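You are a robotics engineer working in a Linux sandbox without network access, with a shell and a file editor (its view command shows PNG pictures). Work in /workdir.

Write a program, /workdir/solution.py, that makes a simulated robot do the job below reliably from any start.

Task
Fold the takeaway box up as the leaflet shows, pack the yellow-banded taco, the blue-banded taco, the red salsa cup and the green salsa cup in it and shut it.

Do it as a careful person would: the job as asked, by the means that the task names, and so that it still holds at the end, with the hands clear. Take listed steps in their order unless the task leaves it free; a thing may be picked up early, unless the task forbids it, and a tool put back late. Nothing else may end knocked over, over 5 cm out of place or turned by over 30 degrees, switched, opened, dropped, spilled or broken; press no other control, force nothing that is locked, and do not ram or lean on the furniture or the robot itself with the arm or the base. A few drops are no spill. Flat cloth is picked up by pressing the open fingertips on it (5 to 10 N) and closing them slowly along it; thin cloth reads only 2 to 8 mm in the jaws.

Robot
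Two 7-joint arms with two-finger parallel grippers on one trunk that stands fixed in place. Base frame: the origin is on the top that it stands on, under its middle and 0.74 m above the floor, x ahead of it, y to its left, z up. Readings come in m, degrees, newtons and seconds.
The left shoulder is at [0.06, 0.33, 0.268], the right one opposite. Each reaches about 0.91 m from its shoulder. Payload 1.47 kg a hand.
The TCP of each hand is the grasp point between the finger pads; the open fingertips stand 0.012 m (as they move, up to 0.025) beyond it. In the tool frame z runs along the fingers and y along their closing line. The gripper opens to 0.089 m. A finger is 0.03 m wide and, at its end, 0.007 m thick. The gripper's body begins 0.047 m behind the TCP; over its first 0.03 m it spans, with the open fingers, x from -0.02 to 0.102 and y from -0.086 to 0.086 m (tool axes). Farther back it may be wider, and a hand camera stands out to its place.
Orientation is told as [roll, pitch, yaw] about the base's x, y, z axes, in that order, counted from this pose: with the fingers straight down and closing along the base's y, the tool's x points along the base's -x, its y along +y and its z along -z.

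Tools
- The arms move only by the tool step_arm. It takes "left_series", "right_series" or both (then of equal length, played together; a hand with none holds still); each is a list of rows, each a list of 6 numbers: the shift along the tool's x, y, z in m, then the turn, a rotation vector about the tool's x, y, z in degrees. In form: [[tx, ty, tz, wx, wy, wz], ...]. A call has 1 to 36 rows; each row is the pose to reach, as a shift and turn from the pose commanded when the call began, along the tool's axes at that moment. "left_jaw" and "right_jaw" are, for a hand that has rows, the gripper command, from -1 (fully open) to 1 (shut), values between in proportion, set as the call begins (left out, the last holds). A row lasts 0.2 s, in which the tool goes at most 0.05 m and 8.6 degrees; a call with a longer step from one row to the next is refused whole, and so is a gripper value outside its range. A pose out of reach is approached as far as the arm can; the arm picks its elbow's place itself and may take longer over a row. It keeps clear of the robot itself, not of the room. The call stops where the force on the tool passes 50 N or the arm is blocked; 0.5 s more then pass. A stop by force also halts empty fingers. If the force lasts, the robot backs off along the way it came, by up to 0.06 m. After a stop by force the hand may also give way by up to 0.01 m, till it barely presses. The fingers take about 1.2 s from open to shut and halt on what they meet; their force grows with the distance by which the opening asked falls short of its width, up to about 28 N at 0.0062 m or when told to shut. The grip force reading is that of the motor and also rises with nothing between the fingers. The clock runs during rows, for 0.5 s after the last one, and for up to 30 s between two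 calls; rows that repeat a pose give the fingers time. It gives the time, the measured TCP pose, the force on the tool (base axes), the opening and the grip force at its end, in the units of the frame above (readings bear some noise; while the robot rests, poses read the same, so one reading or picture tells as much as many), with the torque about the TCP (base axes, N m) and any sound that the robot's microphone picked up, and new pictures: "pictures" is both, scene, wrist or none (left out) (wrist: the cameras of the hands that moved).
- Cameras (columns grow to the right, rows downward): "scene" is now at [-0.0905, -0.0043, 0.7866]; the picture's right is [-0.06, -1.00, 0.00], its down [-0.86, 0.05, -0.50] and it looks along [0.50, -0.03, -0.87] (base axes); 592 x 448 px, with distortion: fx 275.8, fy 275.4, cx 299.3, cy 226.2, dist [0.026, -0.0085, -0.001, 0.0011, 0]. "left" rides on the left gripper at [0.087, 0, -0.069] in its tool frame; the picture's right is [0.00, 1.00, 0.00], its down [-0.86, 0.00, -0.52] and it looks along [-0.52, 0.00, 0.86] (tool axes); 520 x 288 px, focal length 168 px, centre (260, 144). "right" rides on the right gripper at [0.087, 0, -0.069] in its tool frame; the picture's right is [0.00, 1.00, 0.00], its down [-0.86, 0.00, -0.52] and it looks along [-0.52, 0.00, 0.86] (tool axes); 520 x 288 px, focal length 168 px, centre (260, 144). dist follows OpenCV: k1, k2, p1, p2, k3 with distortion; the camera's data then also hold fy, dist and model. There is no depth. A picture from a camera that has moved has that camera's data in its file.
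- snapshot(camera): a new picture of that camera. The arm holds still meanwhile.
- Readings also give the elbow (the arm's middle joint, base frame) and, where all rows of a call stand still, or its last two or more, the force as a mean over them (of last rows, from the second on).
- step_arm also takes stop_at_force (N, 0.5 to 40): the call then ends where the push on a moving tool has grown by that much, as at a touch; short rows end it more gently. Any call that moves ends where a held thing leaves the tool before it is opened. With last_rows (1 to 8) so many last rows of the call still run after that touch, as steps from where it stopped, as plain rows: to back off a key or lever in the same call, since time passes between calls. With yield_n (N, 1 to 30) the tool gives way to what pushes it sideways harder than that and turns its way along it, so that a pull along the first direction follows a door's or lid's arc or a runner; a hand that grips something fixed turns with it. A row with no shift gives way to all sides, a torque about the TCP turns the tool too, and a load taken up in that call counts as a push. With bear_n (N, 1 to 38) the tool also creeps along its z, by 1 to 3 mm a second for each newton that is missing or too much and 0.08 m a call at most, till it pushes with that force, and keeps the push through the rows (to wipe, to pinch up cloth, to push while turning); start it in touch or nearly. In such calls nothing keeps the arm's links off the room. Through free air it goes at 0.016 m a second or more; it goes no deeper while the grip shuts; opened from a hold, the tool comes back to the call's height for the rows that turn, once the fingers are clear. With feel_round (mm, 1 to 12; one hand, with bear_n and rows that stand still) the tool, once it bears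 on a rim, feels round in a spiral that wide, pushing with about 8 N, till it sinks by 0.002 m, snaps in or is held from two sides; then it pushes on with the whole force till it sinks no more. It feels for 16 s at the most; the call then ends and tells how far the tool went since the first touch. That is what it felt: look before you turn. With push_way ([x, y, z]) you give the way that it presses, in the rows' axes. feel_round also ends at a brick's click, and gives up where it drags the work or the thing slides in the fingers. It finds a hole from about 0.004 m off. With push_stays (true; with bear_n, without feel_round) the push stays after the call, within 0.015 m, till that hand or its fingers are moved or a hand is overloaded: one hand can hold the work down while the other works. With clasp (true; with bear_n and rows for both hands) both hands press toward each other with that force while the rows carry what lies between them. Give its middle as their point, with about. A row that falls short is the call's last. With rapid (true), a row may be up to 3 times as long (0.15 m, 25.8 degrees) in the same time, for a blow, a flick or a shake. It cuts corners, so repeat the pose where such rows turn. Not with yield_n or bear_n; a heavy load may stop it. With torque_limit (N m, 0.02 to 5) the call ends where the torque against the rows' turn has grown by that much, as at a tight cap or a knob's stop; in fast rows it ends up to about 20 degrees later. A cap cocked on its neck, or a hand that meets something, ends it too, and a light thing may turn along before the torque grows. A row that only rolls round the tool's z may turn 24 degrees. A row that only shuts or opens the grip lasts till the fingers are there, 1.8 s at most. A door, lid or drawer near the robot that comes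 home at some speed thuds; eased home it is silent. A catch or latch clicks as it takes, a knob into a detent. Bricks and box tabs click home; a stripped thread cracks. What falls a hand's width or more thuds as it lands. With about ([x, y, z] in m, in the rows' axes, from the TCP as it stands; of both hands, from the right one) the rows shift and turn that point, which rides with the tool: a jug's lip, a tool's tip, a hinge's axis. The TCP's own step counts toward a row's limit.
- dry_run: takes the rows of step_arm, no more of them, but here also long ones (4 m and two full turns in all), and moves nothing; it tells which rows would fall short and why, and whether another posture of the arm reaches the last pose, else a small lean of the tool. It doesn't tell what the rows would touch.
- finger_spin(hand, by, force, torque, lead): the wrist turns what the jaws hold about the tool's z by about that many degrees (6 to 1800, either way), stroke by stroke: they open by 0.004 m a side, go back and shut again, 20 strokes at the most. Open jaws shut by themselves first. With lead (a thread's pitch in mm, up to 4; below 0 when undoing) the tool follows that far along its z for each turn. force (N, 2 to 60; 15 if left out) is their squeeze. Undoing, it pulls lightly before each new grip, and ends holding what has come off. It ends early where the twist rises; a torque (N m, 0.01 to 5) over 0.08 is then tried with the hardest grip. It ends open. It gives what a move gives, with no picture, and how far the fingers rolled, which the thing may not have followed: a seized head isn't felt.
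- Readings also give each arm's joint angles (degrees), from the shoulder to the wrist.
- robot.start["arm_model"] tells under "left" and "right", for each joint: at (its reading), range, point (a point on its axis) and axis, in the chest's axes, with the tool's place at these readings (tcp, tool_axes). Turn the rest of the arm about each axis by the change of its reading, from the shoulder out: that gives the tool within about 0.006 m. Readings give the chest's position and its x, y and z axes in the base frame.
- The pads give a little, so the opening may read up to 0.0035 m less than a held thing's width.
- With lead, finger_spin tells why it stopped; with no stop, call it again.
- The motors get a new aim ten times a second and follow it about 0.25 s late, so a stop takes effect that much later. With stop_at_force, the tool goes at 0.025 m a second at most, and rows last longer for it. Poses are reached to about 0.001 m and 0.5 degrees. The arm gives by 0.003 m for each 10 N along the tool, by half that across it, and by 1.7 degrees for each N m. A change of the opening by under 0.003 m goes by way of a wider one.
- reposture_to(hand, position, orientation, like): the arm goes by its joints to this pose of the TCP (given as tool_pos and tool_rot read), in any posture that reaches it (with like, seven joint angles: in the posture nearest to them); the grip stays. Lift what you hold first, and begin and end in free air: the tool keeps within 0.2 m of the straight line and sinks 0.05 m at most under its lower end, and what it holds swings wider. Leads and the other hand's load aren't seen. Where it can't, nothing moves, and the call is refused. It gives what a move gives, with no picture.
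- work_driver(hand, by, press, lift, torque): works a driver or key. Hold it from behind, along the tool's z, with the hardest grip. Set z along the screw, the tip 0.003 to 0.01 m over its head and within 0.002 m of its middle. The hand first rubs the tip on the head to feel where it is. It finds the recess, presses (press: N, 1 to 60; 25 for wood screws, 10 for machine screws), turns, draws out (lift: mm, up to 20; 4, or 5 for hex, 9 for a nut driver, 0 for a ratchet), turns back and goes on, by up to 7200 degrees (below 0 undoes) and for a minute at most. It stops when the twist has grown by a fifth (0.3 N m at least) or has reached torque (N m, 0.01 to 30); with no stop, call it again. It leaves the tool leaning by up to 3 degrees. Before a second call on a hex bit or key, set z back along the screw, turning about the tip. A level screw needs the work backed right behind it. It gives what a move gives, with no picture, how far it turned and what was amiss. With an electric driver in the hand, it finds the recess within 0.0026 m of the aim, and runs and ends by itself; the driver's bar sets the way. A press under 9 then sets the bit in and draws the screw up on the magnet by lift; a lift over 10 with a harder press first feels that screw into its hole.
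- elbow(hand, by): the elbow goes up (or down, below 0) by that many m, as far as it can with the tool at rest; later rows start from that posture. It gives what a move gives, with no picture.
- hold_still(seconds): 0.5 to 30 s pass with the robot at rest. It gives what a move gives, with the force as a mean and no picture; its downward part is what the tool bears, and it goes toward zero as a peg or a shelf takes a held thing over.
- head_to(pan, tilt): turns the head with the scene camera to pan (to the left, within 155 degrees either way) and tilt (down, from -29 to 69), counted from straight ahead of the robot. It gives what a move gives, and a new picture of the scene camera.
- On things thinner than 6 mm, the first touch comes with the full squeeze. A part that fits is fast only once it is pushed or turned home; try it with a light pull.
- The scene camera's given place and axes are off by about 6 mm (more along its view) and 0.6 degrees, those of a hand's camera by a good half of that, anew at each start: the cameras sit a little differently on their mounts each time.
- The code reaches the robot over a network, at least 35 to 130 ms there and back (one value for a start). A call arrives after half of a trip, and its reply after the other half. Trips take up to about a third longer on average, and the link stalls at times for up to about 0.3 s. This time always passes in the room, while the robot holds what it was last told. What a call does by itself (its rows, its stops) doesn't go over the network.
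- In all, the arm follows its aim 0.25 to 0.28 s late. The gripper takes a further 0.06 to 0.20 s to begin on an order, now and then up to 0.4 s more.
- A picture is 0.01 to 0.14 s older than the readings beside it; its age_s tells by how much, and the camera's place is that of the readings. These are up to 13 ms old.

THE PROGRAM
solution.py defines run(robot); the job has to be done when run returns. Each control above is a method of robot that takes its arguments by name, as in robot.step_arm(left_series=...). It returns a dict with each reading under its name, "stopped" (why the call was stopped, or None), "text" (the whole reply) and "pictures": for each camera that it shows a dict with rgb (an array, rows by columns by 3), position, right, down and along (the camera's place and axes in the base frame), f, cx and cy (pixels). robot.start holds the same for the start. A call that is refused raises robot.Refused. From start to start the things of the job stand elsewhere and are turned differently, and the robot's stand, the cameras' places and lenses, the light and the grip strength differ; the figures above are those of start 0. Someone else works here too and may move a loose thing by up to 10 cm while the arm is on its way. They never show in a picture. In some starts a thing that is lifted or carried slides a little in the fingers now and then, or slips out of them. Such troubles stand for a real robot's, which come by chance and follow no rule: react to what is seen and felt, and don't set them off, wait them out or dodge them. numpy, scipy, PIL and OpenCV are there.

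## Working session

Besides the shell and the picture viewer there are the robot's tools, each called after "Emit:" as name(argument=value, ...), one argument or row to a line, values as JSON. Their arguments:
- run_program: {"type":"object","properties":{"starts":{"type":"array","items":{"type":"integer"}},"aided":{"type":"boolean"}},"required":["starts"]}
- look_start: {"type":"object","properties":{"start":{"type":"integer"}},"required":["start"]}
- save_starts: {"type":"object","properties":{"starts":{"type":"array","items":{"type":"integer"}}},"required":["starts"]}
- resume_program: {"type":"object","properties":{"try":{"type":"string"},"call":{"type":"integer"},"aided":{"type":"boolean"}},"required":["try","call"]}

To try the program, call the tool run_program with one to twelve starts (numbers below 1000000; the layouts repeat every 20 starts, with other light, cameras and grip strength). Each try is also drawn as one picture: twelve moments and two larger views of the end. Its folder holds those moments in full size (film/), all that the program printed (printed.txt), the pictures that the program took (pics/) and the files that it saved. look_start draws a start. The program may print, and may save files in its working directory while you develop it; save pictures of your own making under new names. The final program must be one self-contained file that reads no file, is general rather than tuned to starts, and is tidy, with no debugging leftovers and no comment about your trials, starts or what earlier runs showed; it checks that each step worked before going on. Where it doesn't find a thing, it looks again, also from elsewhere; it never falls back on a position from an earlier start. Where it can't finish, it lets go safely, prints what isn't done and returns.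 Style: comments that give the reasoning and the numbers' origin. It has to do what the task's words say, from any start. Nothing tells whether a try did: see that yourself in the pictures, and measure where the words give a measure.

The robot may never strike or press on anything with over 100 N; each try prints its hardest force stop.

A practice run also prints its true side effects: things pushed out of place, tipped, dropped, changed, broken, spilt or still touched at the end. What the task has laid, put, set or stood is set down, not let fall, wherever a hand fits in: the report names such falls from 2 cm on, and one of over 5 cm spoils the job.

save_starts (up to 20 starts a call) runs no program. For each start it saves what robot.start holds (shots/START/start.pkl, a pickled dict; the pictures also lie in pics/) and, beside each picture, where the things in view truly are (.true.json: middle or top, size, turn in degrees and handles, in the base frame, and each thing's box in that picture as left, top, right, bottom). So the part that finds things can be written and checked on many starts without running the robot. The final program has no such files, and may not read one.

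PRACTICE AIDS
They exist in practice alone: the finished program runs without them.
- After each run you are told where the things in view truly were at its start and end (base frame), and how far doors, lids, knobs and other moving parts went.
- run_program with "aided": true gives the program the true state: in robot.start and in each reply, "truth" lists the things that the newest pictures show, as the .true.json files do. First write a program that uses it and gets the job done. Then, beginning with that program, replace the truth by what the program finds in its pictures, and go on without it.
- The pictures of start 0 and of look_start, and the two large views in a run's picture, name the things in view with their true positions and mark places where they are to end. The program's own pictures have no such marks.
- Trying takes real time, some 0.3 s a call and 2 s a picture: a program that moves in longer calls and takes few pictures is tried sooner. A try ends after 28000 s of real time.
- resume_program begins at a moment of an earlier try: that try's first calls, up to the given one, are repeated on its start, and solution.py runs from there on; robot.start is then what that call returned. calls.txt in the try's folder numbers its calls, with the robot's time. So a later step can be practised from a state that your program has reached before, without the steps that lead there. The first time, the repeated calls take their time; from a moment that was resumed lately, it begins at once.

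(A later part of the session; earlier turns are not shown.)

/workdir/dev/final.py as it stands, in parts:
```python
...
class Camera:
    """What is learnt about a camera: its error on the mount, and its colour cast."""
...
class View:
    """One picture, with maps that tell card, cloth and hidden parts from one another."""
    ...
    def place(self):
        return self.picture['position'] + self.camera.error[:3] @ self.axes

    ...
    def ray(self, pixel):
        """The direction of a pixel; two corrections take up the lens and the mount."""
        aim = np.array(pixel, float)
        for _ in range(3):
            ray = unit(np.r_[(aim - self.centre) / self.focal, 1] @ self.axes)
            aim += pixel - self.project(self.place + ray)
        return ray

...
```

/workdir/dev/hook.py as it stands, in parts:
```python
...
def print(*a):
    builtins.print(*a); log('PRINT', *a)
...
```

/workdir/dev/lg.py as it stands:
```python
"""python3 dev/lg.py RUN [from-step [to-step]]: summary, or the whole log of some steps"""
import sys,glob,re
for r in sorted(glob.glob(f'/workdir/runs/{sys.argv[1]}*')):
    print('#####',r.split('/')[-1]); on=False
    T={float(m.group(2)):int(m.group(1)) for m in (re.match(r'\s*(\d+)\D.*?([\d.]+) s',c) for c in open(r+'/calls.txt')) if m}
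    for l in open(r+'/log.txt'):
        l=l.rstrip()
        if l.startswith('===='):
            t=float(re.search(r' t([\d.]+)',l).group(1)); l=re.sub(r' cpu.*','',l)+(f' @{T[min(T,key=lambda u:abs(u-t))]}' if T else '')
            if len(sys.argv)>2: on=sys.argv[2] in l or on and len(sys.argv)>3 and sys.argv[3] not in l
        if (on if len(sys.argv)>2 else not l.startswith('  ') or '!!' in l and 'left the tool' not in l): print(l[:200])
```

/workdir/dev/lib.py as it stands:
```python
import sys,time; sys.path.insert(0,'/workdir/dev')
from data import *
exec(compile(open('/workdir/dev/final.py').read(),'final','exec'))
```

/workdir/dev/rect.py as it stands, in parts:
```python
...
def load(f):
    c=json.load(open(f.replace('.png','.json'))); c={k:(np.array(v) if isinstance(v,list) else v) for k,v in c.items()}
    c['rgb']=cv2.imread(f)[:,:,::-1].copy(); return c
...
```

```bash
cd /workdir && grep -n -B22 -A14 'passed its limit' runs/089_start210/log.txt | cut -c1-200 | head -60; echo; python3 dev/lg.py 089_start231 'raise the front' 'crease the right' | cut -c1-170
```

```text
196-  hold_down:9F t532 L[-12,47,11] e[-1,0,0] F[0,0,-1] w0.0 g20 
197-  hold_down:10 t534 L[-11,48,6] e[2,-1,6] F[-3,1,13] w0.0 g20 
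198-  hold_down:20 t535 L[-11,48,6] e[3,-1,8] F[-2,0,17] w0.0 g19 
199-  hold_down:20 t536 L[-11,48,6] e[4,-1,10] F[-2,0,19] w0.0 g19 
200-  square_walls:12T t540 R[-114,-181,128] e[0,-1,0] F[0,0,0] w0.1 g19 L[-11,48,6] e[4,-1,10] F[-2,0,19] w0.0 g19
201-  square_walls:13 t544 R[-51,-117,135] e[0,-1,0] F[-1,0,0] w0.1 g19 L[-11,47,7] e[4,-2,10] F[0,-1,18] w0.0 g19
202-  square_walls:14 t546 R[-102,-181,131] e[1,-1,-1] F[0,0,1] w0.1 g19 L[-11,47,7] e[4,-2,10] F[0,-1,18] w0.0 g19
203-  square_walls:16T t552 R[116,-61,59] e[1,0,0] F[1,0,0] w0.1 g19 L[-11,47,7] e[4,-2,10] F[0,-1,18] w0.0 g19
204-  square_walls:17 t552 R[96,-60,40] e[1,0,1] F[0,0,1] w0.1 g18 L[-11,47,7] e[4,-2,10] F[0,-1,17] w0.0 g19
205-  square_walls:18 t554 R[77,-61,40] e[2,-1,1] F[4,-1,1] w0.1 g19 L[-11,47,6] e[4,-1,10] F[-2,0,19] w0.0 g19
206-  square_walls:19 t556 R[115,-61,58] e[0,-1,-1] F[0,-1,0] w0.1 g19 L[-11,47,6] e[4,-1,10] F[-2,0,18] w0.0 g19
207-  roll_side:13T t558 R[58,-248,79] e[-1,0,-1] F[-1,-1,0] w0.1 g18 L[-11,47,6] e[4,-1,10] F[-1,1,19] w0.0 g19
208-  roll_side:14F t566 R[57,-151,-17] e[-1,0,1] F[1,0,-1] w0.1 g19 L[-11,47,6] e[4,-1,10] F[-1,0,19] w0.0 g19
209-  roll_side:15 t571 R[58,-107,49] e[0,-1,0] F[0,-1,0] w0.1 g19 L[-11,48,6] e[4,-1,10] F[-1,0,18] w0.0 g18
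210-  roll_side:17 t572 R[8,-174,39] e[0,0,0] F[1,0,1] w0.1 g19 L[-11,48,6] e[4,-1,10] F[-2,1,19] w0.0 g19
211-  roll_side:18 t574 R[10,-182,63] e[0,0,0] F[0,0,0] w56.3 g0 L[-11,48,6] e[4,-1,10] F[-1,0,18] w0.0 g19
212-  roll_side:20 t576 R[10,-82,62] e[0,0,0] F[0,0,1] w56.3 g1 L[-11,48,6] e[4,-1,10] F[-1,0,18] w0.0 g19
213-  roll_side:25 t577 R[10,-80,52] e[1,-1,1] F[0,-1,3] w54.1 g1 L[-11,48,6] e[4,-1,10] F[-1,0,18] w0.0 g18
214-  roll_side:25 t579 R[10,-81,40] e[1,-1,0] F[1,0,2] w47.3 g1 L[-11,48,6] e[4,-1,10] F[-1,0,18] w0.0 g20
215-  roll_side:25 t580 R[9,-82,31] e[1,0,0] F[1,0,3] w40.5 g1 L[-11,48,6] e[4,-1,10] F[-1,0,18] w0.0 g18
216-  roll_side:25 t582 R[8,-85,22] e[0,0,0] F[0,1,2] w37.8 g0 L[-11,48,6] e[4,-1,10] F[-1,0,18] w0.0 g19
217-  roll_side:25 t584 R[10,-88,14] e[1,-1,0] F[0,2,3] w26.7 g1 L[-11,48,6] e[4,-1,10] F[-1,0,18] w0.0 g19
218:   !! step_arm ['stopped in row 3 (left hand): the force on the tool passed its limit at 50 N (the readings are from after the stop); the commanded pose is now the measured one']
219-  fold_side:19 t585 R[10,-90,16] e[0,0,0] F[-1,9,3] w16.5 g24 L[-11,47,7] e[0,0,0] F[0,-1,20] w0.0 g19
220:PRINT While trying to lock one side wall: the right hand was stopped: stopped in row 3 (left hand): the force on the tool passed its limit at 50 N (the readings are from after the stop); the comma
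221-   !! step_arm ['heard: click, click']
222-  back_out:7J t587 R[9,-89,16] e[-1,1,-1] F[0,0,1] w36.7 g0 
223-  back_out:11 t589 R[20,-89,84] e[0,1,-1] F[0,0,0] w36.7 g0 L[-11,47,7] e[0,0,0] F[1,1,3] w0.0 g20
224-  back_out:11 t590 L[4,65,72] e[0,1,-1] F[0,0,0] w0.0 g19 
225-  stand_by:3T t593 L[57,147,168] e[-1,0,-1] F[0,0,0] w0.0 g20 
226-  stand_by:6J t596 L[61,149,180] e[0,0,0] F[0,0,0] w88.5 g0 
227-  stand_by:3T t600 R[55,-145,168] e[-1,2,-1] F[0,0,0] w36.7 g0 
228-  stand_by:6J t603 R[60,-150,180] e[0,0,0] F[0,0,0] w88.7 g0 
229-REVIEW t602.7 at[0.383,0.003,0] err[1.4,-0.3,0.0] fit0.97 front=91 back=85 LR=52 LFE=90 LBE=86 RO=97/90 RR=55/80 RI=2/99 RFE=84/90 RBE=79
230-  joints [9,2,6,121,20,69,51] [26,2,-12,121,20,70,50]
231-  hold_floor:1T t611 L[9,47,104] e[0,0,1] F[0,0,0] w0.1 g20 
232-  hold_floor:3F t615 L[-11,46,34] e[0,-1,0] F[0,0,-1] w0.1 g20 
233-  hold_down:9F t617 L[-11,47,12] e[0,0,1] F[0,0,0] w0.1 g21 
234-  hold_down:10 t618 L[-12,48,6] e[1,-1,6] F[-3,1,13] w0.1 g20 

##### 089_start231
==== raise the front wall t45.3 @18
  fold_front:22T t51 R[175,-28,60] e[0,2,0] F[0,0,0] w0.1 g22
  fold_front:23T t61 L[-21,-31,53] e[-1,-1,-1] F[0,0,0] w88.5 g0
  fold_front:23T t61 L[-21,-31,53] e[-1,-1,-1] F[0,0,0] w88.5 g0
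  hold_down:9F t64 L[-20,-31,11] e[1,-1,0] F[0,0,-1] w88.5 g0
  hold_down:10 t66 L[-20,-29,7] e[1,-1,2] F[0,-1,4] w88.5 g0
  hold_down:20 t67 L[-20,-29,7] e[1,-1,4] F[-1,1,9] w89.1 g0
  hold_down:20 t68 L[-20,-29,6] e[1,-1,6] F[-1,3,14] w89.1 g0
  hold_down:20 t70 L[-20,-29,6] e[1,-2,8] F[-1,4,16] w89.1 g2
  hold_down:20 t71 L[-20,-30,6] e[1,-2,10] F[-1,5,20] w89.1 g1
  hold_down:20 t72 L[-20,-30,6] e[2,-2,11] F[-1,6,24] w89.8 g1
  hold_down:20 t73 L[-20,-30,6] e[2,-2,13] F[-2,7,30] w89.8 g1
  hold_down:20 t74 L[-20,-31,6] e[2,-3,15] F[-2,8,34] w89.8 g1
  fold_front:26 t76 R[142,-30,6] e[-1,0,0] F[0,0,0] w0.1 g21 L[-20,-31,6] e[1,-3,15] F[-2,8,34] w89.8 g1
  fold_front:27 t77 R[143,-30,2] e[0,0,0] F[-1,0,-1] w0.1 g21 L[-20,-31,6] e[1,-3,15] F[-3,8,32] w89.8 g2
  fold_front:29 t78 R[143,-30,0] e[0,0,0] F[0,-1,1] w0.1 g22 L[-20,-31,6] e[1,-3,15] F[-2,6,34] w89.8 g1
  fold_front:32 t79 R[135,-30,2] e[4,0,1] F[10,-4,0] w0.1 g22 L[-20,-31,6] e[1,-3,15] F[-2,7,34] w89.8 g2
   !! step_arm ['stopped in row 3 (left hand): the force on the tool passed its limit at 50 N (the readings are from after the stop); the commanded pose is now the measur
  fold_front:32 t80 R[134,-29,3] e[0,0,0] F[16,-4,0] w0.1 g22 L[-21,-31,7] e[0,0,0] F[-3,7,35] w89.8 g1
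PRINT While trying to raise the front wall: the right hand was stopped: stopped in row 3 (left hand): the force on the tool passed its limit at 50 N (the readings are fro
  back_out:11 t82 R[133,-29,73] e[0,1,1] F[0,0,1] w0.1 g22
  back_out:11 t84 L[-37,-32,74] e[1,-1,0] F[0,0,0] w88.8 g0
  stand_by:3T t93 L[127,197,180] e[0,0,0] F[0,0,0] w88.8 g0
  stand_by:3T t96 R[212,-88,168] e[0,0,-1] F[0,0,0] w0.1 g22
  stand_by:6J t100 R[216,-90,180] e[0,0,0] F[0,0,0] w88.8 g0
REVIEW t100.0 at[0.168,-0.103,-17] err[2.0,-0.3,0.1] fit0.98
  joints [9,-7,23,131,28,63,62] [10,-19,-7,142,15,73,42]
  fold_front:22T t106 R[174,-31,60] e[-1,-1,0] F[0,0,1] w0.0 g22
  fold_front:23T t117 L[-21,-30,54] e[-1,0,0] F[0,0,0] w88.8 g0
  fold_front:23T t117 L[-21,-30,54] e[-1,0,0] F[0,0,0] w88.8 g0
  hold_down:9F t120 L[-22,-29,11] e[-2,1,0] F[0,0,0] w88.8 g0
  hold_down:10 t121 L[-22,-29,7] e[-1,-1,2] F[-1,0,5] w88.8 g0
  hold_down:20 t122 L[-22,-29,7] e[-1,-1,4] F[-1,2,8] w89.1 g0
  hold_down:20 t124 L[-22,-29,6] e[-1,-1,6] F[-2,3,12] w89.1 g0
  hold_down:20 t125 L[-22,-30,6] e[0,-2,7] F[-3,4,18] w89.1 g1
  hold_down:20 t126 L[-22,-30,6] e[0,-3,9] F[-3,5,21] w89.8 g1
  hold_down:20 t127 L[-22,-31,6] e[0,-3,11] F[-3,6,25] w89.8 g2
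  hold_down:20 t128 L[-22,-31,6] e[0,-3,13] F[-3,7,30] w89.8 g2
  hold_down:20 t130 L[-22,-31,6] e[0,-4,15] F[-3,8,35] w89.8 g2
  fold_front:26 t131 R[142,-29,6] e[-1,1,0] F[0,0,0] w0.0 g22 L[-22,-31,6] e[0,-4,15] F[-3,8,34] w89.8 g2
  fold_front:27 t132 R[143,-30,2] e[0,0,0] F[0,0,0] w0.0 g22 L[-22,-31,6] e[0,-4,15] F[-3,7,35] w89.8 g2
  fold_front:29 t133 R[143,-30,1] e[0,0,0] F[0,1,0] w0.0 g22 L[-21,-31,6] e[0,-4,15] F[-3,7,35] w89.8 g2
  fold_front:32 t135 R[135,-29,2] e[4,1,1] F[11,-3,0] w0.0 g22 L[-21,-31,6] e[0,-4,15] F[-3,7,35] w89.8 g2
  fold_front:32 t136 R[134,-29,3] e[6,1,2] F[17,-5,0] w0.0 g22 L[-22,-32,6] e[-1,-4,15] F[-4,7,35] w89.8 g2
  fold_front:37 t138 R[129,-29,26] e[5,1,2] F[14,-3,2] w0.0 g22 L[-23,-32,6] e[-1,-4,15] F[-4,7,35] w89.8 g2
  fold_front:38 t140 R[144,-31,6] e[-1,-1,0] F[0,-1,0] w0.0 g22 L[-23,-32,6] e[-1,-4,15] F[-4,7,35] w89.8 g2
  fold_front:40 t142 R[134,-30,2] e[3,0,1] F[7,-2,1] w0.0 g22 L[-23,-32,6] e[-1,-4,15] F[-5,7,34] w89.8 g2
  fold_front:42 t146 R[81,-29,46] e[2,1,1] F[4,1,0] w0.0 g22 L[-22,-32,6] e[-1,-5,15] F[-4,6,34] w89.8 g2
  fold_front:45 t148 R[38,-28,21] e[4,1,7] F[7,-7,21] w0.0 g22 L[-22,-32,6] e[-1,-5,15] F[-4,6,35] w89.8 g2
  fold_front:47 t163 R[136,-32,91] e[1,-2,1] F[0,0,1] w0.0 g22 L[-23,-32,6] e[-1,-5,15] F[-4,6,35] w89.8 g2
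  lift_off:3 t164 L[-22,-32,9] e[0,0,0] F[0,0,0] w88.7 g0
  lift_off:4 t166 L[-23,-31,54] e[0,1,-1] F[0,0,0] w88.7 g0
  stand_by:3T t168 R[213,-91,169] e[0,-2,1] F[0,0,0] w0.0 g22
  stand_by:6J t171 R[217,-93,180] e[0,-2,1] F[0,0,0] w88.5 g0
  stand_by:3T t181 L[131,196,180] e[0,0,0] F[0,0,0] w88.7 g0
  stand_by:3T t181 L[131,196,180] e[0,0,0] F[0,0,0] w88.7 g0
REVIEW t181.1 at[0.167,-0.104,-17] err[1.7,-0.6,-0.1] fit0.98 front=92 LFE=-29 RFE=-30
  joints [14,-7,19,131,26,63,64] [10,-19,-7,142,14,73,42]
==== crease the back wall t181.1 @82
  stand_by:3T t186 L[90,335,180] e[-1,1,0] F[0,0,0] w88.7 g0
  carry:10T t189 R[61,-30,90] e[-1,0,0] F[0,0,0] w40.6 g0
  pinch:2F t193 R[61,-29,32] e[-2,1,1] F[1,-1,0] w40.6 g0
  pinch:3J t196 R[61,-29,31] e[-2,1,1] F[0,0,0] w2.8 g25
  carry:17 t201 R[65,-31,30] e[2,-1,1] F[1,0,1] w2.8 g25
  carry:18J t204 R[65,-31,31] e[2,-1,1] F[0,0,0] w40.0 g0
  carry:19 t204 R[62,-32,99] e[0,-2,-2] F[0,0,0] w40.0 g0
  stand_by:3T t208 R[58,-147,169] e[1,0,0] F[0,0,0] w40.0 g0
  stand_by:6J t210 R[61,-150,180] e[1,0,0] F[0,0,0] w89.0 g0
  stand_by:3T t212 L[58,150,180] e[-2,0,0] F[1,0,0] w88.7 g0
REVIEW t211.9 at[0.375,-0.003,0] err[1.0,-0.7,-0.1] fit0.95 front=92 LFE=-30 RFE=-30
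  joints [6,0,9,124,20,69,51] [-23,0,38,123,20,69,51]
  crease_back:19T t217 L[64,45,90] e[0,0,0] F[0,0,0] w40.4 g0
  pinch:2F t221 L[64,44,26] e[0,-1,0] F[1,0,1] w40.4 g0
  pinch:3J t224 L[64,44,25] e[0,-1,0] F[0,0,0] w3.0 g25
  crease_back:22T t226 R[-100,-49,44] e[0,1,0] F[1,0,-1] w0.0 g23
  hold_down:9F t228 R[-101,-49,11] e[-1,1,-1] F[0,0,1] w0.0 g22
  hold_down:10 t229 R[-100,-50,7] e[1,2,6] F[-5,-3,20] w0.0 g22
  hold_down:20 t231 R[-100,-50,7] e[3,3,5] F[-1,-1,17] w0.0 g21
  crease_back:24 t236 L[-9,45,133] e[2,0,-1] F[2,1,-1] w3.1 g25 R[-100,-50,7] e[3,3,5] F[0,2,15] w0.0 g22
  crease_back:25 t237 L[52,44,69] e[-1,-1,0] F[0,-4,0] w3.1 g25 R[-101,-50,7] e[3,3,5] F[0,2,15] w0.0 g22
  lift_off:3 t238 R[-101,-50,11] e[0,0,0] F[-1,1,0] w0.0 g22
  lift_off:4 t240 R[-62,-201,159] e[-2,-1,-1] F[1,0,0] w0.0 g23
  crease_back:27 t242 L[64,45,25] e[-1,0,1] F[-1,-1,0] w2.7 g26
  sweep_lid:3T t246 R[-260,-116,69] e[0,0,0] F[0,0,0] w0.0 g22
   !! step_arm ["right hand out of reach, approached as far as the arm can: row 1 (row 1: the arm would meet the robot's body; short by 0.026 m and 0.0 degrees)"]
  sweep_lid:4F t247 R[-260,-116,69] e[0,0,0] F[0,-1,0] w0.0 g23
PRINT While trying to crease the back wall: the right hand cannot reach its place.
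  back_out:11 t248 R[-261,-112,137] e[-1,0,-1] F[0,0,0] w0.0 g23
  back_out:7J t251 L[64,45,25] e[-1,0,1] F[0,0,0] w22.7 g0
  back_out:11 t252 L[63,46,95] e[-1,0,0] F[-1,1,1] w22.7 g0
  stand_by:3T t256 L[57,147,169] e[0,0,1] F[0,0,0] w22.7 g0
  stand_by:6J t258 L[60,150,180] e[0,0,1] F[0,0,0] w88.6 g0
  stand_by:3T t261 R[56,-146,167] e[0,1,-2] F[0,0,0] w0.0 g23
  stand_by:6J t265 R[59,-150,180] e[0,0,0] F[0,0,0] w88.8 g0
REVIEW t264.9 at[0.376,-0.001,0] err[0.8,0.0,0.0] fit0.94 front=91 back=22 LFE=-30 RFE=-30
  joints [8,0,8,123,20,69,52] [-10,0,25,123,20,69,51]
```

```bash
cd /workdir && python3 dev/lg.py 089_start210 'lock one' 'pack the yellow' | sed -n '42,125p' | cut -c1-150 | sed -E 's/ L\[-1[0-9],4[0-9],[0-9]+\] e\[[^]]*\]//; s/ w0\.[0-9] g[0-9]+//g'; python3 dev/lg.py 089_start231 | sed -n '6,22p' | cut -c1-150
```

```text
  hold_down:9F t617 F[0,0,0]
  hold_down:10 t618 F[-3,1,13]
  hold_down:20 t620 F[-3,2,18]
  hold_down:20 t621 F[-2,1,19]
  square_walls:12T t624 R[-110,-181,128] e[0,-1,-1] F[-1,0,0] F[-1,1,18]
  square_walls:13 t627 R[-51,-117,135] e[0,0,0] F[-2,0,0] F[0,-1,17]
  square_walls:14 t629 R[-103,-181,132] e[0,-1,0] F[0,-1,0] F[-1,-1,18]
  square_walls:16T t634 R[115,-60,58] e[0,0,-1] F[1,1,0] F[0,0,17]
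  square_walls:17 t635 R[95,-60,38] e[0,0,0] F[-1,0,1] F[0,0,18]
  square_walls:18 t637 R[77,-61,40] e[3,-1,1] F[4,-1,1] F[-1,0,19]
  square_walls:19 t639 R[116,-60,59] e[1,0,1] F[0,0,0] F[0,0,18]
  roll_side:13T t640 R[59,-248,80] e[1,0,0] F[0,0,1] F[-1,0,19]
  roll_side:14F t649 R[58,-150,-18] e[0,0,0] F[0,0,0] F[-2,0,18]
  roll_side:15 t654 R[58,-107,49] e[0,-1,0] F[0,0,0] F[-1,0,18]
  roll_side:17 t655 R[8,-174,40] e[0,-1,0] F[0,1,-1] F[-1,1,19]
  roll_side:18 t656 R[10,-183,63] e[0,0,0] F[0,0,0] w56.1 g0 F[-1,0,19]
  roll_side:20 t659 R[9,-81,63] e[0,1,0] F[0,0,0] w56.1 g0 F[-1,0,19]
  roll_side:25 t660 R[9,-80,50] e[0,0,-1] F[0,0,0] w52.7 g0 F[-1,0,19]
  roll_side:25 t662 R[9,-82,40] e[1,0,0] F[0,0,0] w47.4 g0 F[-1,0,18]
  roll_side:25 t663 R[9,-83,31] e[0,0,0] F[0,0,0] w40.8 g0 F[-1,0,18]
  roll_side:25 t664 R[8,-85,20] e[0,0,-1] F[0,0,0] w33.5 g0 F[-1,0,18]
  roll_side:25 t666 R[9,-89,13] e[1,0,0] F[0,0,0] w26.9 g0 F[-1,0,18]
  fold_side:19 t668 R[8,-95,11] e[0,0,-1] F[0,-1,0] w9.6 g25 F[-1,0,19]
  fold_side:24J t670 R[8,-95,12] e[0,0,-1] F[0,0,0] w30.2 g0 F[-1,0,19]
  fold_side:25 t671 R[9,-95,90] e[1,-1,0] F[0,0,1] w30.2 g0 F[-1,1,18]
  fold_side:27 t672 R[-7,-93,89] e[1,0,-1] F[0,0,0] F[-1,0,19]
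  fold_side:28 t673 R[-8,-93,68] e[0,1,0] F[0,0,1] F[-1,0,19]
  fold_side:29 t675 R[-7,-92,63] e[1,2,7] F[-5,-1,16] F[-1,0,18]
  fold_side:30 t676 R[-8,-94,100] e[0,-1,0] F[0,-1,-1] F[-1,0,18]
  lift_off:3 t677 F[0,0,0]
  lift_off:4 t678 L[9,48,113] e[0,1,-1] F[0,-1,0]
  stand_by:3T t682 R[56,-147,169] e[1,0,0] F[0,0,0]
  stand_by:6J t684 R[60,-150,180] e[1,0,0] F[0,0,0] w88.4 g0
  stand_by:3T t687 L[57,147,168] e[0,0,0] F[0,0,0]
  stand_by:6J t689 L[61,150,180] e[0,0,0] F[0,0,0] w88.7 g0
REVIEW t689.4 at[0.383,0.002,0] err[1.3,-0.6,0.1] fit0.96 front=78 back=90 LR=52 LFE=90 LBE=86 RO=90 RR=91/86 RI=90 RFE=92 RBE=83
  joints [10,2,5,121,20,70,51] [15,2,0,121,20,70,51]
  hold_floor:1T t698 L[9,47,104] e[0,0,0] F[0,0,0]
  hold_floor:3F t703 F[0,0,0]
  hold_down:9F t704 F[0,0,0]
  hold_down:10 t706 F[-3,1,13]
  hold_down:20 t707 F[-3,2,18]
  hold_down:20 t709 F[-1,0,18]
  square_walls:12T t710 R[-97,-180,132] e[0,1,-1] F[0,0,0] F[-1,0,19]
  square_walls:13 t714 R[-52,-116,134] e[0,0,-1] F[-2,1,0] F[0,0,18]
  square_walls:14 t715 R[-102,-180,131] e[0,0,0] F[0,0,-1] F[-1,0,18]
  square_walls:16T t721 R[115,-59,59] e[0,1,0] F[-1,0,0] F[-1,-1,17]
  square_walls:17 t722 R[95,-60,39] e[0,0,1] F[0,0,0] F[0,-1,18]
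  square_walls:18 t724 R[78,-60,40] e[3,-1,2] F[4,-1,1] F[-2,0,19]
  square_walls:19 t725 R[115,-61,58] e[0,-1,0] F[0,0,0] F[-2,0,19]
  roll_side:13T t727 R[58,-249,80] e[0,0,0] F[0,-1,0] F[-2,0,19]
  roll_side:14F t735 R[57,-151,-18] e[-1,0,0] F[0,0,0] F[-1,1,19]
  roll_side:15 t740 R[59,-107,50] e[1,0,1] F[0,0,0] F[-2,0,19]
  roll_side:17 t742 R[7,-174,40] e[-1,-1,0] F[0,0,0] F[-2,0,19]
  roll_side:18 t743 R[9,-182,63] e[0,0,0] F[0,0,0] w56.2 g0 F[-1,0,19]
  roll_side:20 t745 R[10,-82,62] e[0,0,-1] F[0,0,0] w56.2 g0 F[-1,0,18]
  roll_side:25 t747 R[9,-80,49] e[0,0,-1] F[0,0,0] w53.4 g0 F[-1,0,19]
  roll_side:25 t748 R[8,-81,40] e[0,0,0] F[0,0,0] w47.4 g0 F[-2,0,18]
  roll_side:25 t750 R[9,-83,30] e[1,0,0] F[0,0,0] w40.1 g0 F[-1,0,18]
  roll_side:25 t751 R[9,-86,21] e[0,0,0] F[0,0,0] w34.0 g0 F[-1,0,18]
  roll_side:25 t752 R[8,-88,13] e[0,0,0] F[0,0,0] w27.3 g0 F[-1,0,19]
  fold_side:19 t754 R[8,-95,12] e[0,0,0] F[0,1,0] w9.7 g25 F[-1,0,18]
  fold_side:24J t756 R[8,-95,12] e[0,0,0] F[0,0,0] w30.4 g0 F[-1,0,18]
  fold_side:25 t757 R[8,-95,90] e[0,0,0] F[-1,0,0] w30.4 g0 F[-1,1,18]
  fold_side:27 t759 R[-7,-94,89] e[1,0,-1] F[0,0,0] F[-1,0,19]
  fold_side:28 t759 R[-7,-94,68] e[1,0,0] F[0,1,1] F[-1,1,18]
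  fold_side:29 t761 R[-7,-93,63] e[1,1,7] F[-5,-2,15] F[-1,0,18]
  fold_side:30 t762 R[-10,-94,98] e[-2,0,-2] F[0,-1,0] F[-1,0,19]
  lift_off:3 t763 F[0,1,1]
  lift_off:4 t765 L[8,47,113] e[-1,0,-1] F[-1,0,1]
  stand_by:3T t768 R[57,-147,168] e[1,0,-1] F[0,0,0]
  stand_by:6J t770 R[60,-150,179] e[0,0,-1] F[0,0,0] w88.2 g0
  stand_by:3T t773 L[57,147,168] e[0,0,0] F[0,0,0]
  stand_by:6J t776 L[60,150,179] e[0,0,-1] F[0,0,0] w88.9 g0
REVIEW t775.5 at[0.384,0.002,-0] err[1.5,-0.6,-0.0] fit0.97 front=78 back=90 LR=52 LFE=90 LBE=86 RO=90 RR=90 RI=90 RFE=88 RBE=83
  joints [13,2,2,121,20,70,50] [5,2,10,121,20,69,51]
==== lock the other side wall t775.5 @349
  hold_floor:1T t784 R[9,-46,103] e[0,1,-1] F[0,0,0]
  hold_floor:3F t789 R[-12,-47,34] e[-1,1,0] F[1,1,0]
  hold_down:9F t790 R[-12,-47,11] e[0,1,0] F[0,-2,0]
  hold_down:10 t792 R[-11,-47,6] e[2,1,6] F[-3,-1,14]
  hold_down:20 t793 R[-11,-47,6] e[3,2,8] F[-2,0,17]
  hold_down:20 t794 R[-11,-47,6] e[3,2,9] F[-2,-1,20]
  roll_side:13T t798 L[58,248,81] e[0,0,1] F[1,0,0] R[-11,-47,6] e[4,2,9] F[-3,-1,18]
   !! step_arm ['stopped in row 3 (left hand): the force on the tool passed its limit at 50 N (the readings are from after the stop); the commanded po
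PRINT While trying to raise the front wall: the right hand was stopped: stopped in row 3 (left hand): the force on the tool passed its limit at 50 N (
REVIEW t100.0 at[0.168,-0.103,-17] err[2.0,-0.3,0.1] fit0.98
REVIEW t181.1 at[0.167,-0.104,-17] err[1.7,-0.6,-0.1] fit0.98 front=92 LFE=-29 RFE=-30
==== crease the back wall t181.1 @82
REVIEW t211.9 at[0.375,-0.003,0] err[1.0,-0.7,-0.1] fit0.95 front=92 LFE=-30 RFE=-30
   !! step_arm ["right hand out of reach, approached as far as the arm can: row 1 (row 1: the arm would meet the robot's body; short by 0.026 m and 0.
PRINT While trying to crease the back wall: the right hand cannot reach its place.
REVIEW t264.9 at[0.376,-0.001,0] err[0.8,0.0,0.0] fit0.94 front=91 back=22 LFE=-30 RFE=-30
==== crease the right rim t264.9 @125
REVIEW t293.8 at[0.331,-0.000,-0] err[0.9,0.5,-0.1] fit0.95 front=92 back=23 LFE=-30 RFE=-30
REVIEW t338.7 at[0.332,-0.001,-1] err[1.3,0.2,0.2] fit0.96 front=92 back=23 LFE=-30 RR=54 RFE=-29
==== crease the left rim t338.7 @159
REVIEW t382.7 at[0.332,-0.001,-1] err[1.4,0.3,0.2] fit0.96 front=92 back=23 LR=52 LFE=-30 RR=54 RFE=-29
==== raise the back wall t382.7 @179
REVIEW t441.4 at[0.336,-0.002,-0] err[1.3,0.1,0.1] fit0.94 front=92 back=86 LR=52 LFE=-30 LBE=-9 RR=54/51 RFE=-30 RBE=-10
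==== fold the left ears in t441.4 @200
```

```bash
cd /workdir && grep -H -A1 '!!.*passed its limit' runs/0[6-9]*/log.txt | grep -v '^--' | sed -E 's/\(the readings.*//; s/.*runs\///; s/log.txt.//; s/!! step_arm..stopped in//; s/the force on the tool passed its limit//' | cut -c1-150; echo; grep -H -A1 '!!.*out of reach' runs/08[2-9]*/log.txt | grep -v '^--' | sed -E 's/.*runs\///; s/log.txt.//; s/approached as far as the arm can//' | cut -c1-190 | head -30
```

```text
062_start9/   !! ['stopped in row 3 (right hand):  at 53 N 
062_start9/down t441.5 R[13.7,-72.3,52.5] F[-12.5,-0.4,47.8] w46 e56 BW=73 FW=86 BE-=107 FE-=140 IW-=72 OW-=93 WT-=25 BE+=85 FE+=90 IW+=1 WT+=50 box=[
062_start9/   !! ['stopped in row 2 (right hand):  at 55 N 
062_start9/down t444.5 R[18.1,-72.1,54.6] F[-1.9,-3.1,6.4] w37 e55 BW=74 FW=86 BE-=104 FE-=164 IW-=90 OW-=93 WT-=13 BE+=85 FE+=90 WT+=50 box=[(0.376,0
062_start9/   !! ['stopped in row 3 (right hand):  at 60 N 
062_start9/pinch t445.7 L[-12.5,49.2,9.5] F[-0.9,-0.6,0.4] w0 e53 R[22.5,-69.9,57.8] F[0.3,0.6,5.4] w32 e55 
062_start9/   !! ['stopped in row 3 (right hand):  at 60 N 
062_start9/   !! ['stopped in row 1 (right hand): the held thing left the tool; the commanded pose is now the measured one']
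067_start0/   !! ['stopped in row 4 (left hand):  at 50 N 
067_start0/shut t924.4 L[35.7,8.0,83.2] F[2.3,0.3,4.9] w60 e55 R[-79.9,-11.5,24.6] F[0.5,-0.6,-0.1] w50 e56 
067_start8/   !! ['stopped in row 6 (right hand):  at 70 N 
067_start8/under t172.9 L[-6.3,-114.4,5.1] F[-0.7,0.2,3.8] w0 e47 R[58.9,-249.6,0.6] F[1.8,-0.6,3.2] w0 e50 
067_start8/   !! ['stopped in row 7 (left hand):  at 54 N 
067_start8/up t507.2 R[-11.0,-48.3,8.3] F[-0.3,-2.0,5.7] w0 e54 L[57.7,106.6,48.8] F[0.7,1.4,-1.1] w0 e45 
068_start17/   !! ['stopped in row 3 (right hand):  at 50 N 
068_start17/   !! ['stopped in row 6 (right hand):  at 50 N 
068_start17/push t837.5 R[-0.7,32.7,31.4] F[1.3,-0.3,1.3] w0 e50 
070_start8/   !! ['stopped in row 3 (right hand):  at 50 N 
070_start8/pinch t880.4 R[65.5,-29.9,29.1] F[0.4,0.4,-0.6] w0 e56 
073_start11/   !! step_arm ['stopped in row 3 (left hand):  at 50 N 
073_start11/  fold_front:32 t77 R[136,-30,2] e[0,0,0] F[16,-5,0] w0.0 g22 L[-22,-31,6] e[0,0,0] F[-2,9,34] w89.6 g0
073_start19/   !! step_arm ['stopped in row 4 (left hand):  at 51 N 
073_start19/  shut:53 t1129 L[21,13,113] e[0,0,0] F[1,15,49] w62.8 g2 
079_start19/   !! step_arm ['stopped in row 4 (left hand):  at 50 N 
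079_start19/  shut:53 t1131 L[24,13,113] e[0,0,0] F[7,15,48] w63.0 g2 
082_start6/   !! step_arm ['stopped in row 6 (right hand):  at 54 N 
082_start6/  hold_down:9 t66 R[-21,29,6] e[0,0,0] F[-9,-8,41] w89.5 g2 
082_start6/   !! step_arm ['stopped in row 6 (right hand):  at 59 N 
082_start6/  hold_down:9 t104 R[-21,31,6] e[0,0,0] F[-15,-10,54] w89.4 g1 
082_start6/   !! step_arm ['stopped in row 6 (right hand):  at 54 N 
082_start6/  hold_down:9 t140 R[-21,31,6] e[0,0,0] F[-11,-6,42] w89.3 g1 
082_start6/   !! step_arm ['stopped in row 5 (right hand):  at 59 N 
082_start6/  hold_down:9 t178 R[-21,31,6] e[0,0,0] F[-1,-1,5] w89.5 g1 
089_start210/   !! step_arm ['stopped in row 3 (left hand):  at 50 N 
089_start210/  fold_side:19 t585 R[10,-90,16] e[0,0,0] F[-1,9,3] w16.5 g24 L[-11,47,7] e[0,0,0] F[0,-1,20] w0.0 g19
089_start231/   !! step_arm ['stopped in row 3 (left hand):  at 50 N 
089_start231/  fold_front:32 t80 R[134,-29,3] e[0,0,0] F[16,-4,0] w0.1 g22 L[-21,-31,7] e[0,0,0] F[-3,7,35] w89.8 g1

082_start11/   !! step_arm ["left hand out of reach, : row 1 (row 1: the arm would meet the robot's body; short by 0.037 m and 0.0 degrees)"]
082_start11/  fold_ear:21 t414 L[-115,189,53] e[0,0,0] F[-1,0,1] w0.0 g23 R[-12,-48,6] e[3,2,9] F[-2,0,19] w0.3 g22
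087_start5/   !! step_arm ["left hand out of reach, : row 1 (row 1: the arm would meet the robot's body; short by 0.01 m and 0.0 degrees)"]
087_start5/  set_down:8 t1319 L[-61,210,38] e[0,0,0] F[0,0,0] w52.1 g0 
087_start5/   !! step_arm ["left hand out of reach, : row 2 (row 2: the arm would meet the robot's body; short by 0.014 m and 0.0 degrees)"]
087_start5/  back_out:10 t1320 L[-61,210,38] e[0,0,0] F[0,0,0] w52.1 g0 
089_start231/   !! step_arm ["right hand out of reach, : row 1 (row 1: the arm would meet the robot's body; short by 0.026 m and 0.0 degrees)"]
089_start231/  sweep_lid:4F t247 R[-260,-116,69] e[0,0,0] F[0,-1,0] w0.0 g23 
```

```bash
cd /workdir && for r in runs/089_*; do echo "## $(basename $r) $(grep -E 'TIGHT|MOVED' $r/log.txt | cut -c1-60 | tr '\n' ';') $(grep -c 'leant' $r/log.txt) $(grep FOOD $r/log.txt | tail -2 | head -1)"; done; grep -h 'SURVEY' runs/089_*/log.txt runs/088_*/log.txt | cut -c1-60 | sort -t'[' -k2 | head -30
```

```text
## 089_start201  0 FOOD yelIN[-3,-61,17]y-1t0 bluIN[-3,-20,17]y-1t0 redIN[-28,42,18]y-9t0 greIN[24,43,18]y-64t0
## 089_start203  0 FOOD yelIN[0,-61,17]y-1t0 bluIN[0,-20,17]y0t0 redIN[-28,43,18]y47t0 greIN[24,43,18]y-26t0
## 089_start204  0 FOOD yelIN[5,-62,17]y-1t0 bluIN[7,-21,17]y0t0 redIN[-29,42,18]y53t0 greIN[27,42,18]y-85t0
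## 089_start209  0 FOOD yelIN[-1,-60,17]y0t0 bluIN[5,-19,17]y0t0 redIN[-29,44,18]y-44t0 greIN[25,42,18]y-26t0
## 089_start210  1 FOOD yelIN[3,-61,17]y-1t0 bluIN[-1,-20,17]y-0t0 redIN[-27,42,18]y-19t0 greIN[24,45,18]y-2t0
## 089_start212  0 FOOD yelIN[1,-61,17]y-1t0 bluIN[-2,-20,17]y-0t0 redIN[-26,42,18]y-14t0 greIN[23,44,18]y-82t0
## 089_start215  0 FOOD yelIN[1,-60,17]y-1t0 bluIN[-4,-19,17]y-1t0 redIN[-28,42,18]y-33t0 greIN[22,44,18]y-4t0
## 089_start216  0 FOOD yelIN[1,-60,17]y-1t0 bluIN[-1,-20,17]y-1t0 redIN[-26,44,18]y-74t0 greIN[24,42,18]y68t0
## 089_start220  0 FOOD yelIN[-4,-58,17]y0t0 bluIN[-1,-18,17]y0t0 redIN[-25,43,18]y50t0 greIN[22,43,18]y-81t0
## 089_start225  0 FOOD yelIN[-1,-59,17]y-0t0 bluIN[0,-18,17]y-0t0 redIN[-28,42,18]y-20t0 greIN[27,43,18]y39t0
## 089_start226  0 FOOD yelIN[2,-61,17]y-1t0 bluIN[3,-20,17]y-1t0 redIN[-23,44,18]y51t0 greIN[30,45,18]y-26t0
## 089_start231  0 FOOD yelIN[-3,-59,17]y-1t0 bluIN[1,-19,17]y-1t0 redIN[-31,43,18]y-45t0 greIN[21,44,18]y-24t0
SURVEY t45.8 at[0.169,-0.103,-18] err[-0.4,0.8,-0.1] fit0.00
SURVEY t45.3 at[0.170,-0.104,-17] err[1.3,-0.2,0.1] fit0.00
SURVEY t46.0 at[0.182,-0.068,30] err[0.0,-1.4,-0.1] fit0.00
SURVEY t46.0 at[0.183,-0.068,30] err[1.4,-1.1,0.0] fit0.00
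SURVEY t46.6 at[0.200,-0.049,-8] err[-0.2,0.1,-0.1] fit0.00
SURVEY t45.3 at[0.210,-0.060,33] err[1.2,-0.6,0.1] fit0.00
SURVEY t45.5 at[0.227,0.087,-2] err[1.4,-0.4,0.2] fit0.00
SURVEY t45.6 at[0.235,0.067,15] err[-0.4,0.9,-0.2] fit0.00
SURVEY t46.6 at[0.243,0.103,-13] err[0.4,0.1,-0.5] fit0.00
SURVEY t45.3 at[0.245,0.045,-25] err[1.2,-0.5,0.2] fit0.00
SURVEY t45.5 at[0.248,0.021,-3] err[0.3,0.6,-0.1] fit0.00
SURVEY t44.8 at[0.249,0.114,-5] err[-0.9,-0.5,-0.2] fit0.00
SURVEY t46.6 at[0.250,0.052,-4] err[0.2,0.5,-0.0] fit0.00
SURVEY t46.8 at[0.251,0.051,-4] err[0.9,0.1,-0.1] fit0.00
SURVEY t46.7 at[0.251,0.105,-1] err[-0.1,0.4,-0.3] fit0.00
SURVEY t45.2 at[0.252,0.047,16] err[1.1,0.6,0.0] fit0.00
SURVEY t45.9 at[0.253,0.029,-37] err[0.6,-0.6,0.1] fit0.00
SURVEY t46.2 at[0.255,-0.086,-11] err[-0.4,-0.3,0.1] fit0.00
SURVEY t46.8 at[0.257,0.061,20] err[1.0,-0.0,-0.0] fit0.00
SURVEY t45.5 at[0.258,0.098,25] err[-0.8,0.4,-0.1] fit0.00
SURVEY t47.4 at[0.272,0.063,2] err[-0.8,0.4,-0.4] fit0.00
SURVEY t44.9 at[0.276,0.054,-26] err[-0.2,-1.0,0.0] fit0.00
SURVEY t44.9 at[0.277,0.039,-10] err[0.4,0.6,0.2] fit0.00
SURVEY t46.2 at[0.278,0.039,-10] err[0.6,0.9,0.1] fit0.00
```

```bash
cd /workdir && grep -n -B5 -A3 'leant' runs/089_start210/log.txt | cut -c1-170; sed -n '/^def survey/,/^def look_for/p' src/50_job.py | head -3; grep -H 'leant' runs/*/log.txt runs/*/printed.txt 2>/dev/null | cut -c1-150 | head -20
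```

```text
387-GRASP blu [0.055,-0.225,-23.0,0.0] [-23.0,-50.0,0.0,-0.028]
388-SIGHT blu [3.0,-1.0,1.0,0.0,0.0]
389-  close_in:26F t932 R[-314,-221,52] e[0,0,0] F[0,0,0] w62.8 g0 
390-SIGHT blu [2.0,-0.0,1.0,0.0,0.0]
391-  close_in:23 t933 R[-314,-221,52] e[0,0,0] F[0,1,0] w62.8 g0 
392:   !! step_arm ['the right wrist leant on something, up to 4 N']
393-  close_in:24F t935 R[-314,-220,17] e[0,0,0] F[0,-1,1] w62.8 g0 
394-  pick_up:12J t938 R[-312,-222,15] e[0,0,0] F[0,0,0] w37.7 g7 
395-  pick_up:15 t939 R[-311,-222,35] e[0,0,0] F[0,0,-1] w37.7 g7 
def survey(job):
    """Find the blank, the table's edge and the food, and calibrate the cameras on the blank.

runs/038_start9/log.txt:   !! ['the left wrist leant on something, up to 12 N']
runs/038_start9/log.txt:   !! ['the left wrist leant on something, up to 10 N']
runs/038_start9/log.txt:   !! ['the left wrist leant on something, up to 6 N']
runs/038_start9/log.txt:   !! ['the left wrist leant on something, up to 15 N']
runs/038_start9/log.txt:   !! ['the left wrist leant on something, up to 15 N']
runs/038_start9/log.txt:   !! ['the left wrist leant on something, up to 16 N']
runs/038_start9/log.txt:   !! ['the left wrist leant on something, up to 6 N', 'stopped in row 3 (right hand): the held thing left the tool; the comma
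runs/044_start9/log.txt:   !! ['the left forearm leant on something, up to 37 N', 'hardest press of base, trunk or arm so far: 34 N']
runs/044_start9/log.txt:   !! ['the left wrist leant on something, up to 13 N', 'hardest press of base, trunk or arm so far: 34 N']
runs/044_start9/log.txt:   !! ['the left forearm leant on something, up to 13 N', 'hardest press of base, trunk or arm so far: 34 N']
runs/078_start0/log.txt:   !! step_arm ['the left upper arm leant on something, up to 4 N']
runs/088_start11/log.txt:   !! step_arm ['the right upper arm leant on something, up to 8 N']
runs/089_start210/log.txt:   !! step_arm ['the right wrist leant on something, up to 4 N']
```

```bash
cd /workdir && python3 - <<'E'
import glob,json
from PIL import Image
fs=sorted(glob.glob('runs/089_start210/pics/*.json'))
sel=[]
for f in fs:
    d=json.load(open(f))
    p=d['position']
    if 'scene' not in f and p[0]<0.2: print(f,[round(x,3) for x in p],[round(x,2) for x in d['along']]); sel.append(f[:-5]+'.png')
a=[Image.open(f).convert('RGB') for f in sel[:2]]+[Image.open('runs/089_start210/pics/'+f).convert('RGB') for f in ('020_right.png','019_left.png')]
W=Image.new('RGB',(1040,288*2+448))
for i,x in enumerate(a): W.paste(x,(520*(i%2),288*(i//2)))
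W.paste(Image.open('runs/089_start210/pics/000_scene.png').convert('RGB'),(0,576))
W.save('/tmp/a.png')
E
ls shots/10; python3 -c "
import json
d=json.load(open('/workdir/shots/10/pics/000_scene.true.json')) if __import__('os').path.exists('/workdir/shots/10/pics/000_scene.true.json') else None
print([t['name'] for t in (d if isinstance(d,list) else d.get('things',[])) if 'takeaway' not in t['name']] if d else None)"
```

```text
runs/089_start210/pics/032_left.json [0.12, 0.071, 0.111] [0.64, -0.3, -0.71]
runs/089_start210/pics/473_right.json [0.015, -0.209, 0.231] [0.3, -0.12, -0.95]
runs/089_start210/pics/475_right.json [0.015, -0.208, 0.176] [0.3, -0.12, -0.95]
pics
start.pkl
['yellow-banded taco', 'blue-banded taco', 'red salsa cup', 'green salsa cup']
```

View /tmp/a.png

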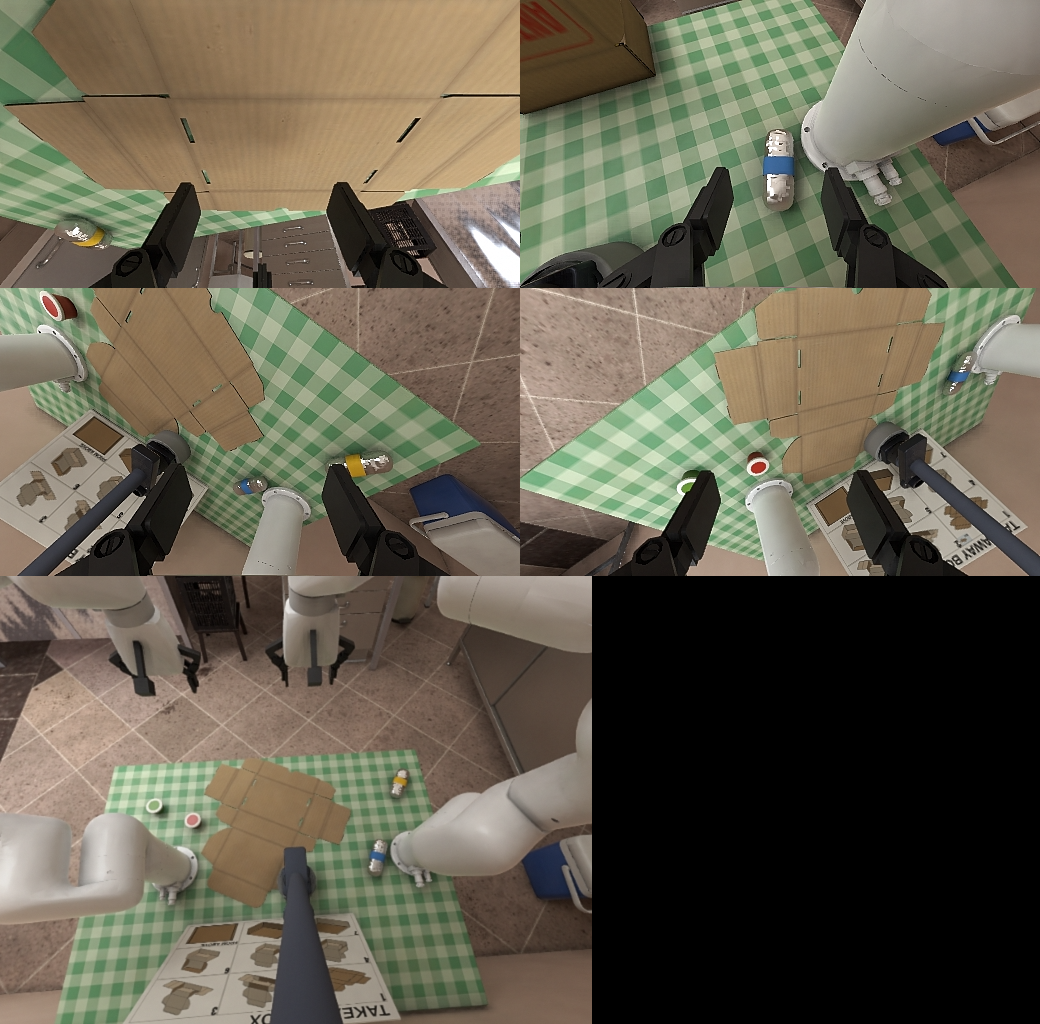

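```bash
cd /workdir && python3 - <<'E' 2>&1 | tail -30
import sys; sys.path.insert(0,'dev')
from lib import *
import json,pickle
from PIL import Image
def V(f):
    d=json.load(open(f+'.json')); d['rgb']=np.array(Image.open(f+'.png').convert('RGB'))
    d={k:(np.array(v) if isinstance(v,list) else v) for k,v in d.items()}
    return View(Camera(.006,.6),d)
v=V('runs/089_start210/pics/000_scene')
def hit(v,px,z=0):
    r=v.ray(np.array(px,float)); return v.place+r*(z-v.place[2])/r[2]
a,b=hit(v,(190,339)),hit(v,(355,338)); print(a,b,np.linalg.norm(a-b))
for z in np.arange(0,.4,.04):
    c,d=hit(v,(126,447),z),hit(v,(402,443),z); print(round(z,2),c.round(3),d.round(3),np.linalg.norm(c-d).round(3))
print(hit(v,(485,428)),hit(v,(60,440)))
ims=[Image.open(f'shots/{i}/pics/000_scene.png').convert('RGB').crop((0,248,592,448)).resize((296,100)) for i in range(20)]
W=Image.new('RGB',(296*4,500))
for i,x in enumerate(ims): W.paste(x,(296*(i%4),100*(i//4)))
W.save('/tmp/a.png')
E
```

```text
[-0.06427048  0.28173729  0.        ] [-0.08772233 -0.15077117  0.        ] 0.43314380676374525
0.0 [-0.283  0.403  0.   ] [-0.313 -0.225  0.   ] 0.629
0.04 [-0.274  0.382  0.04 ] [-0.302 -0.214  0.04 ] 0.597
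0.08 [-0.264  0.361  0.08 ] [-0.291 -0.203  0.08 ] 0.564
0.12 [-0.255  0.34   0.12 ] [-0.28  -0.191  0.12 ] 0.532
0.16 [-0.245  0.319  0.16 ] [-0.269 -0.18   0.16 ] 0.5
0.2 [-0.236  0.298  0.2  ] [-0.258 -0.169  0.2  ] 0.467
0.24 [-0.226  0.278  0.24 ] [-0.247 -0.157  0.24 ] 0.435
0.28 [-0.217  0.257  0.28 ] [-0.236 -0.146  0.28 ] 0.403
0.32 [-0.207  0.236  0.32 ] [-0.225 -0.134  0.32 ] 0.371
0.36 [-0.198  0.215  0.36 ] [-0.214 -0.123  0.36 ] 0.338
[-0.29526519 -0.42295336  0.        ] [-0.2606969   0.55574483  0.        ]
```

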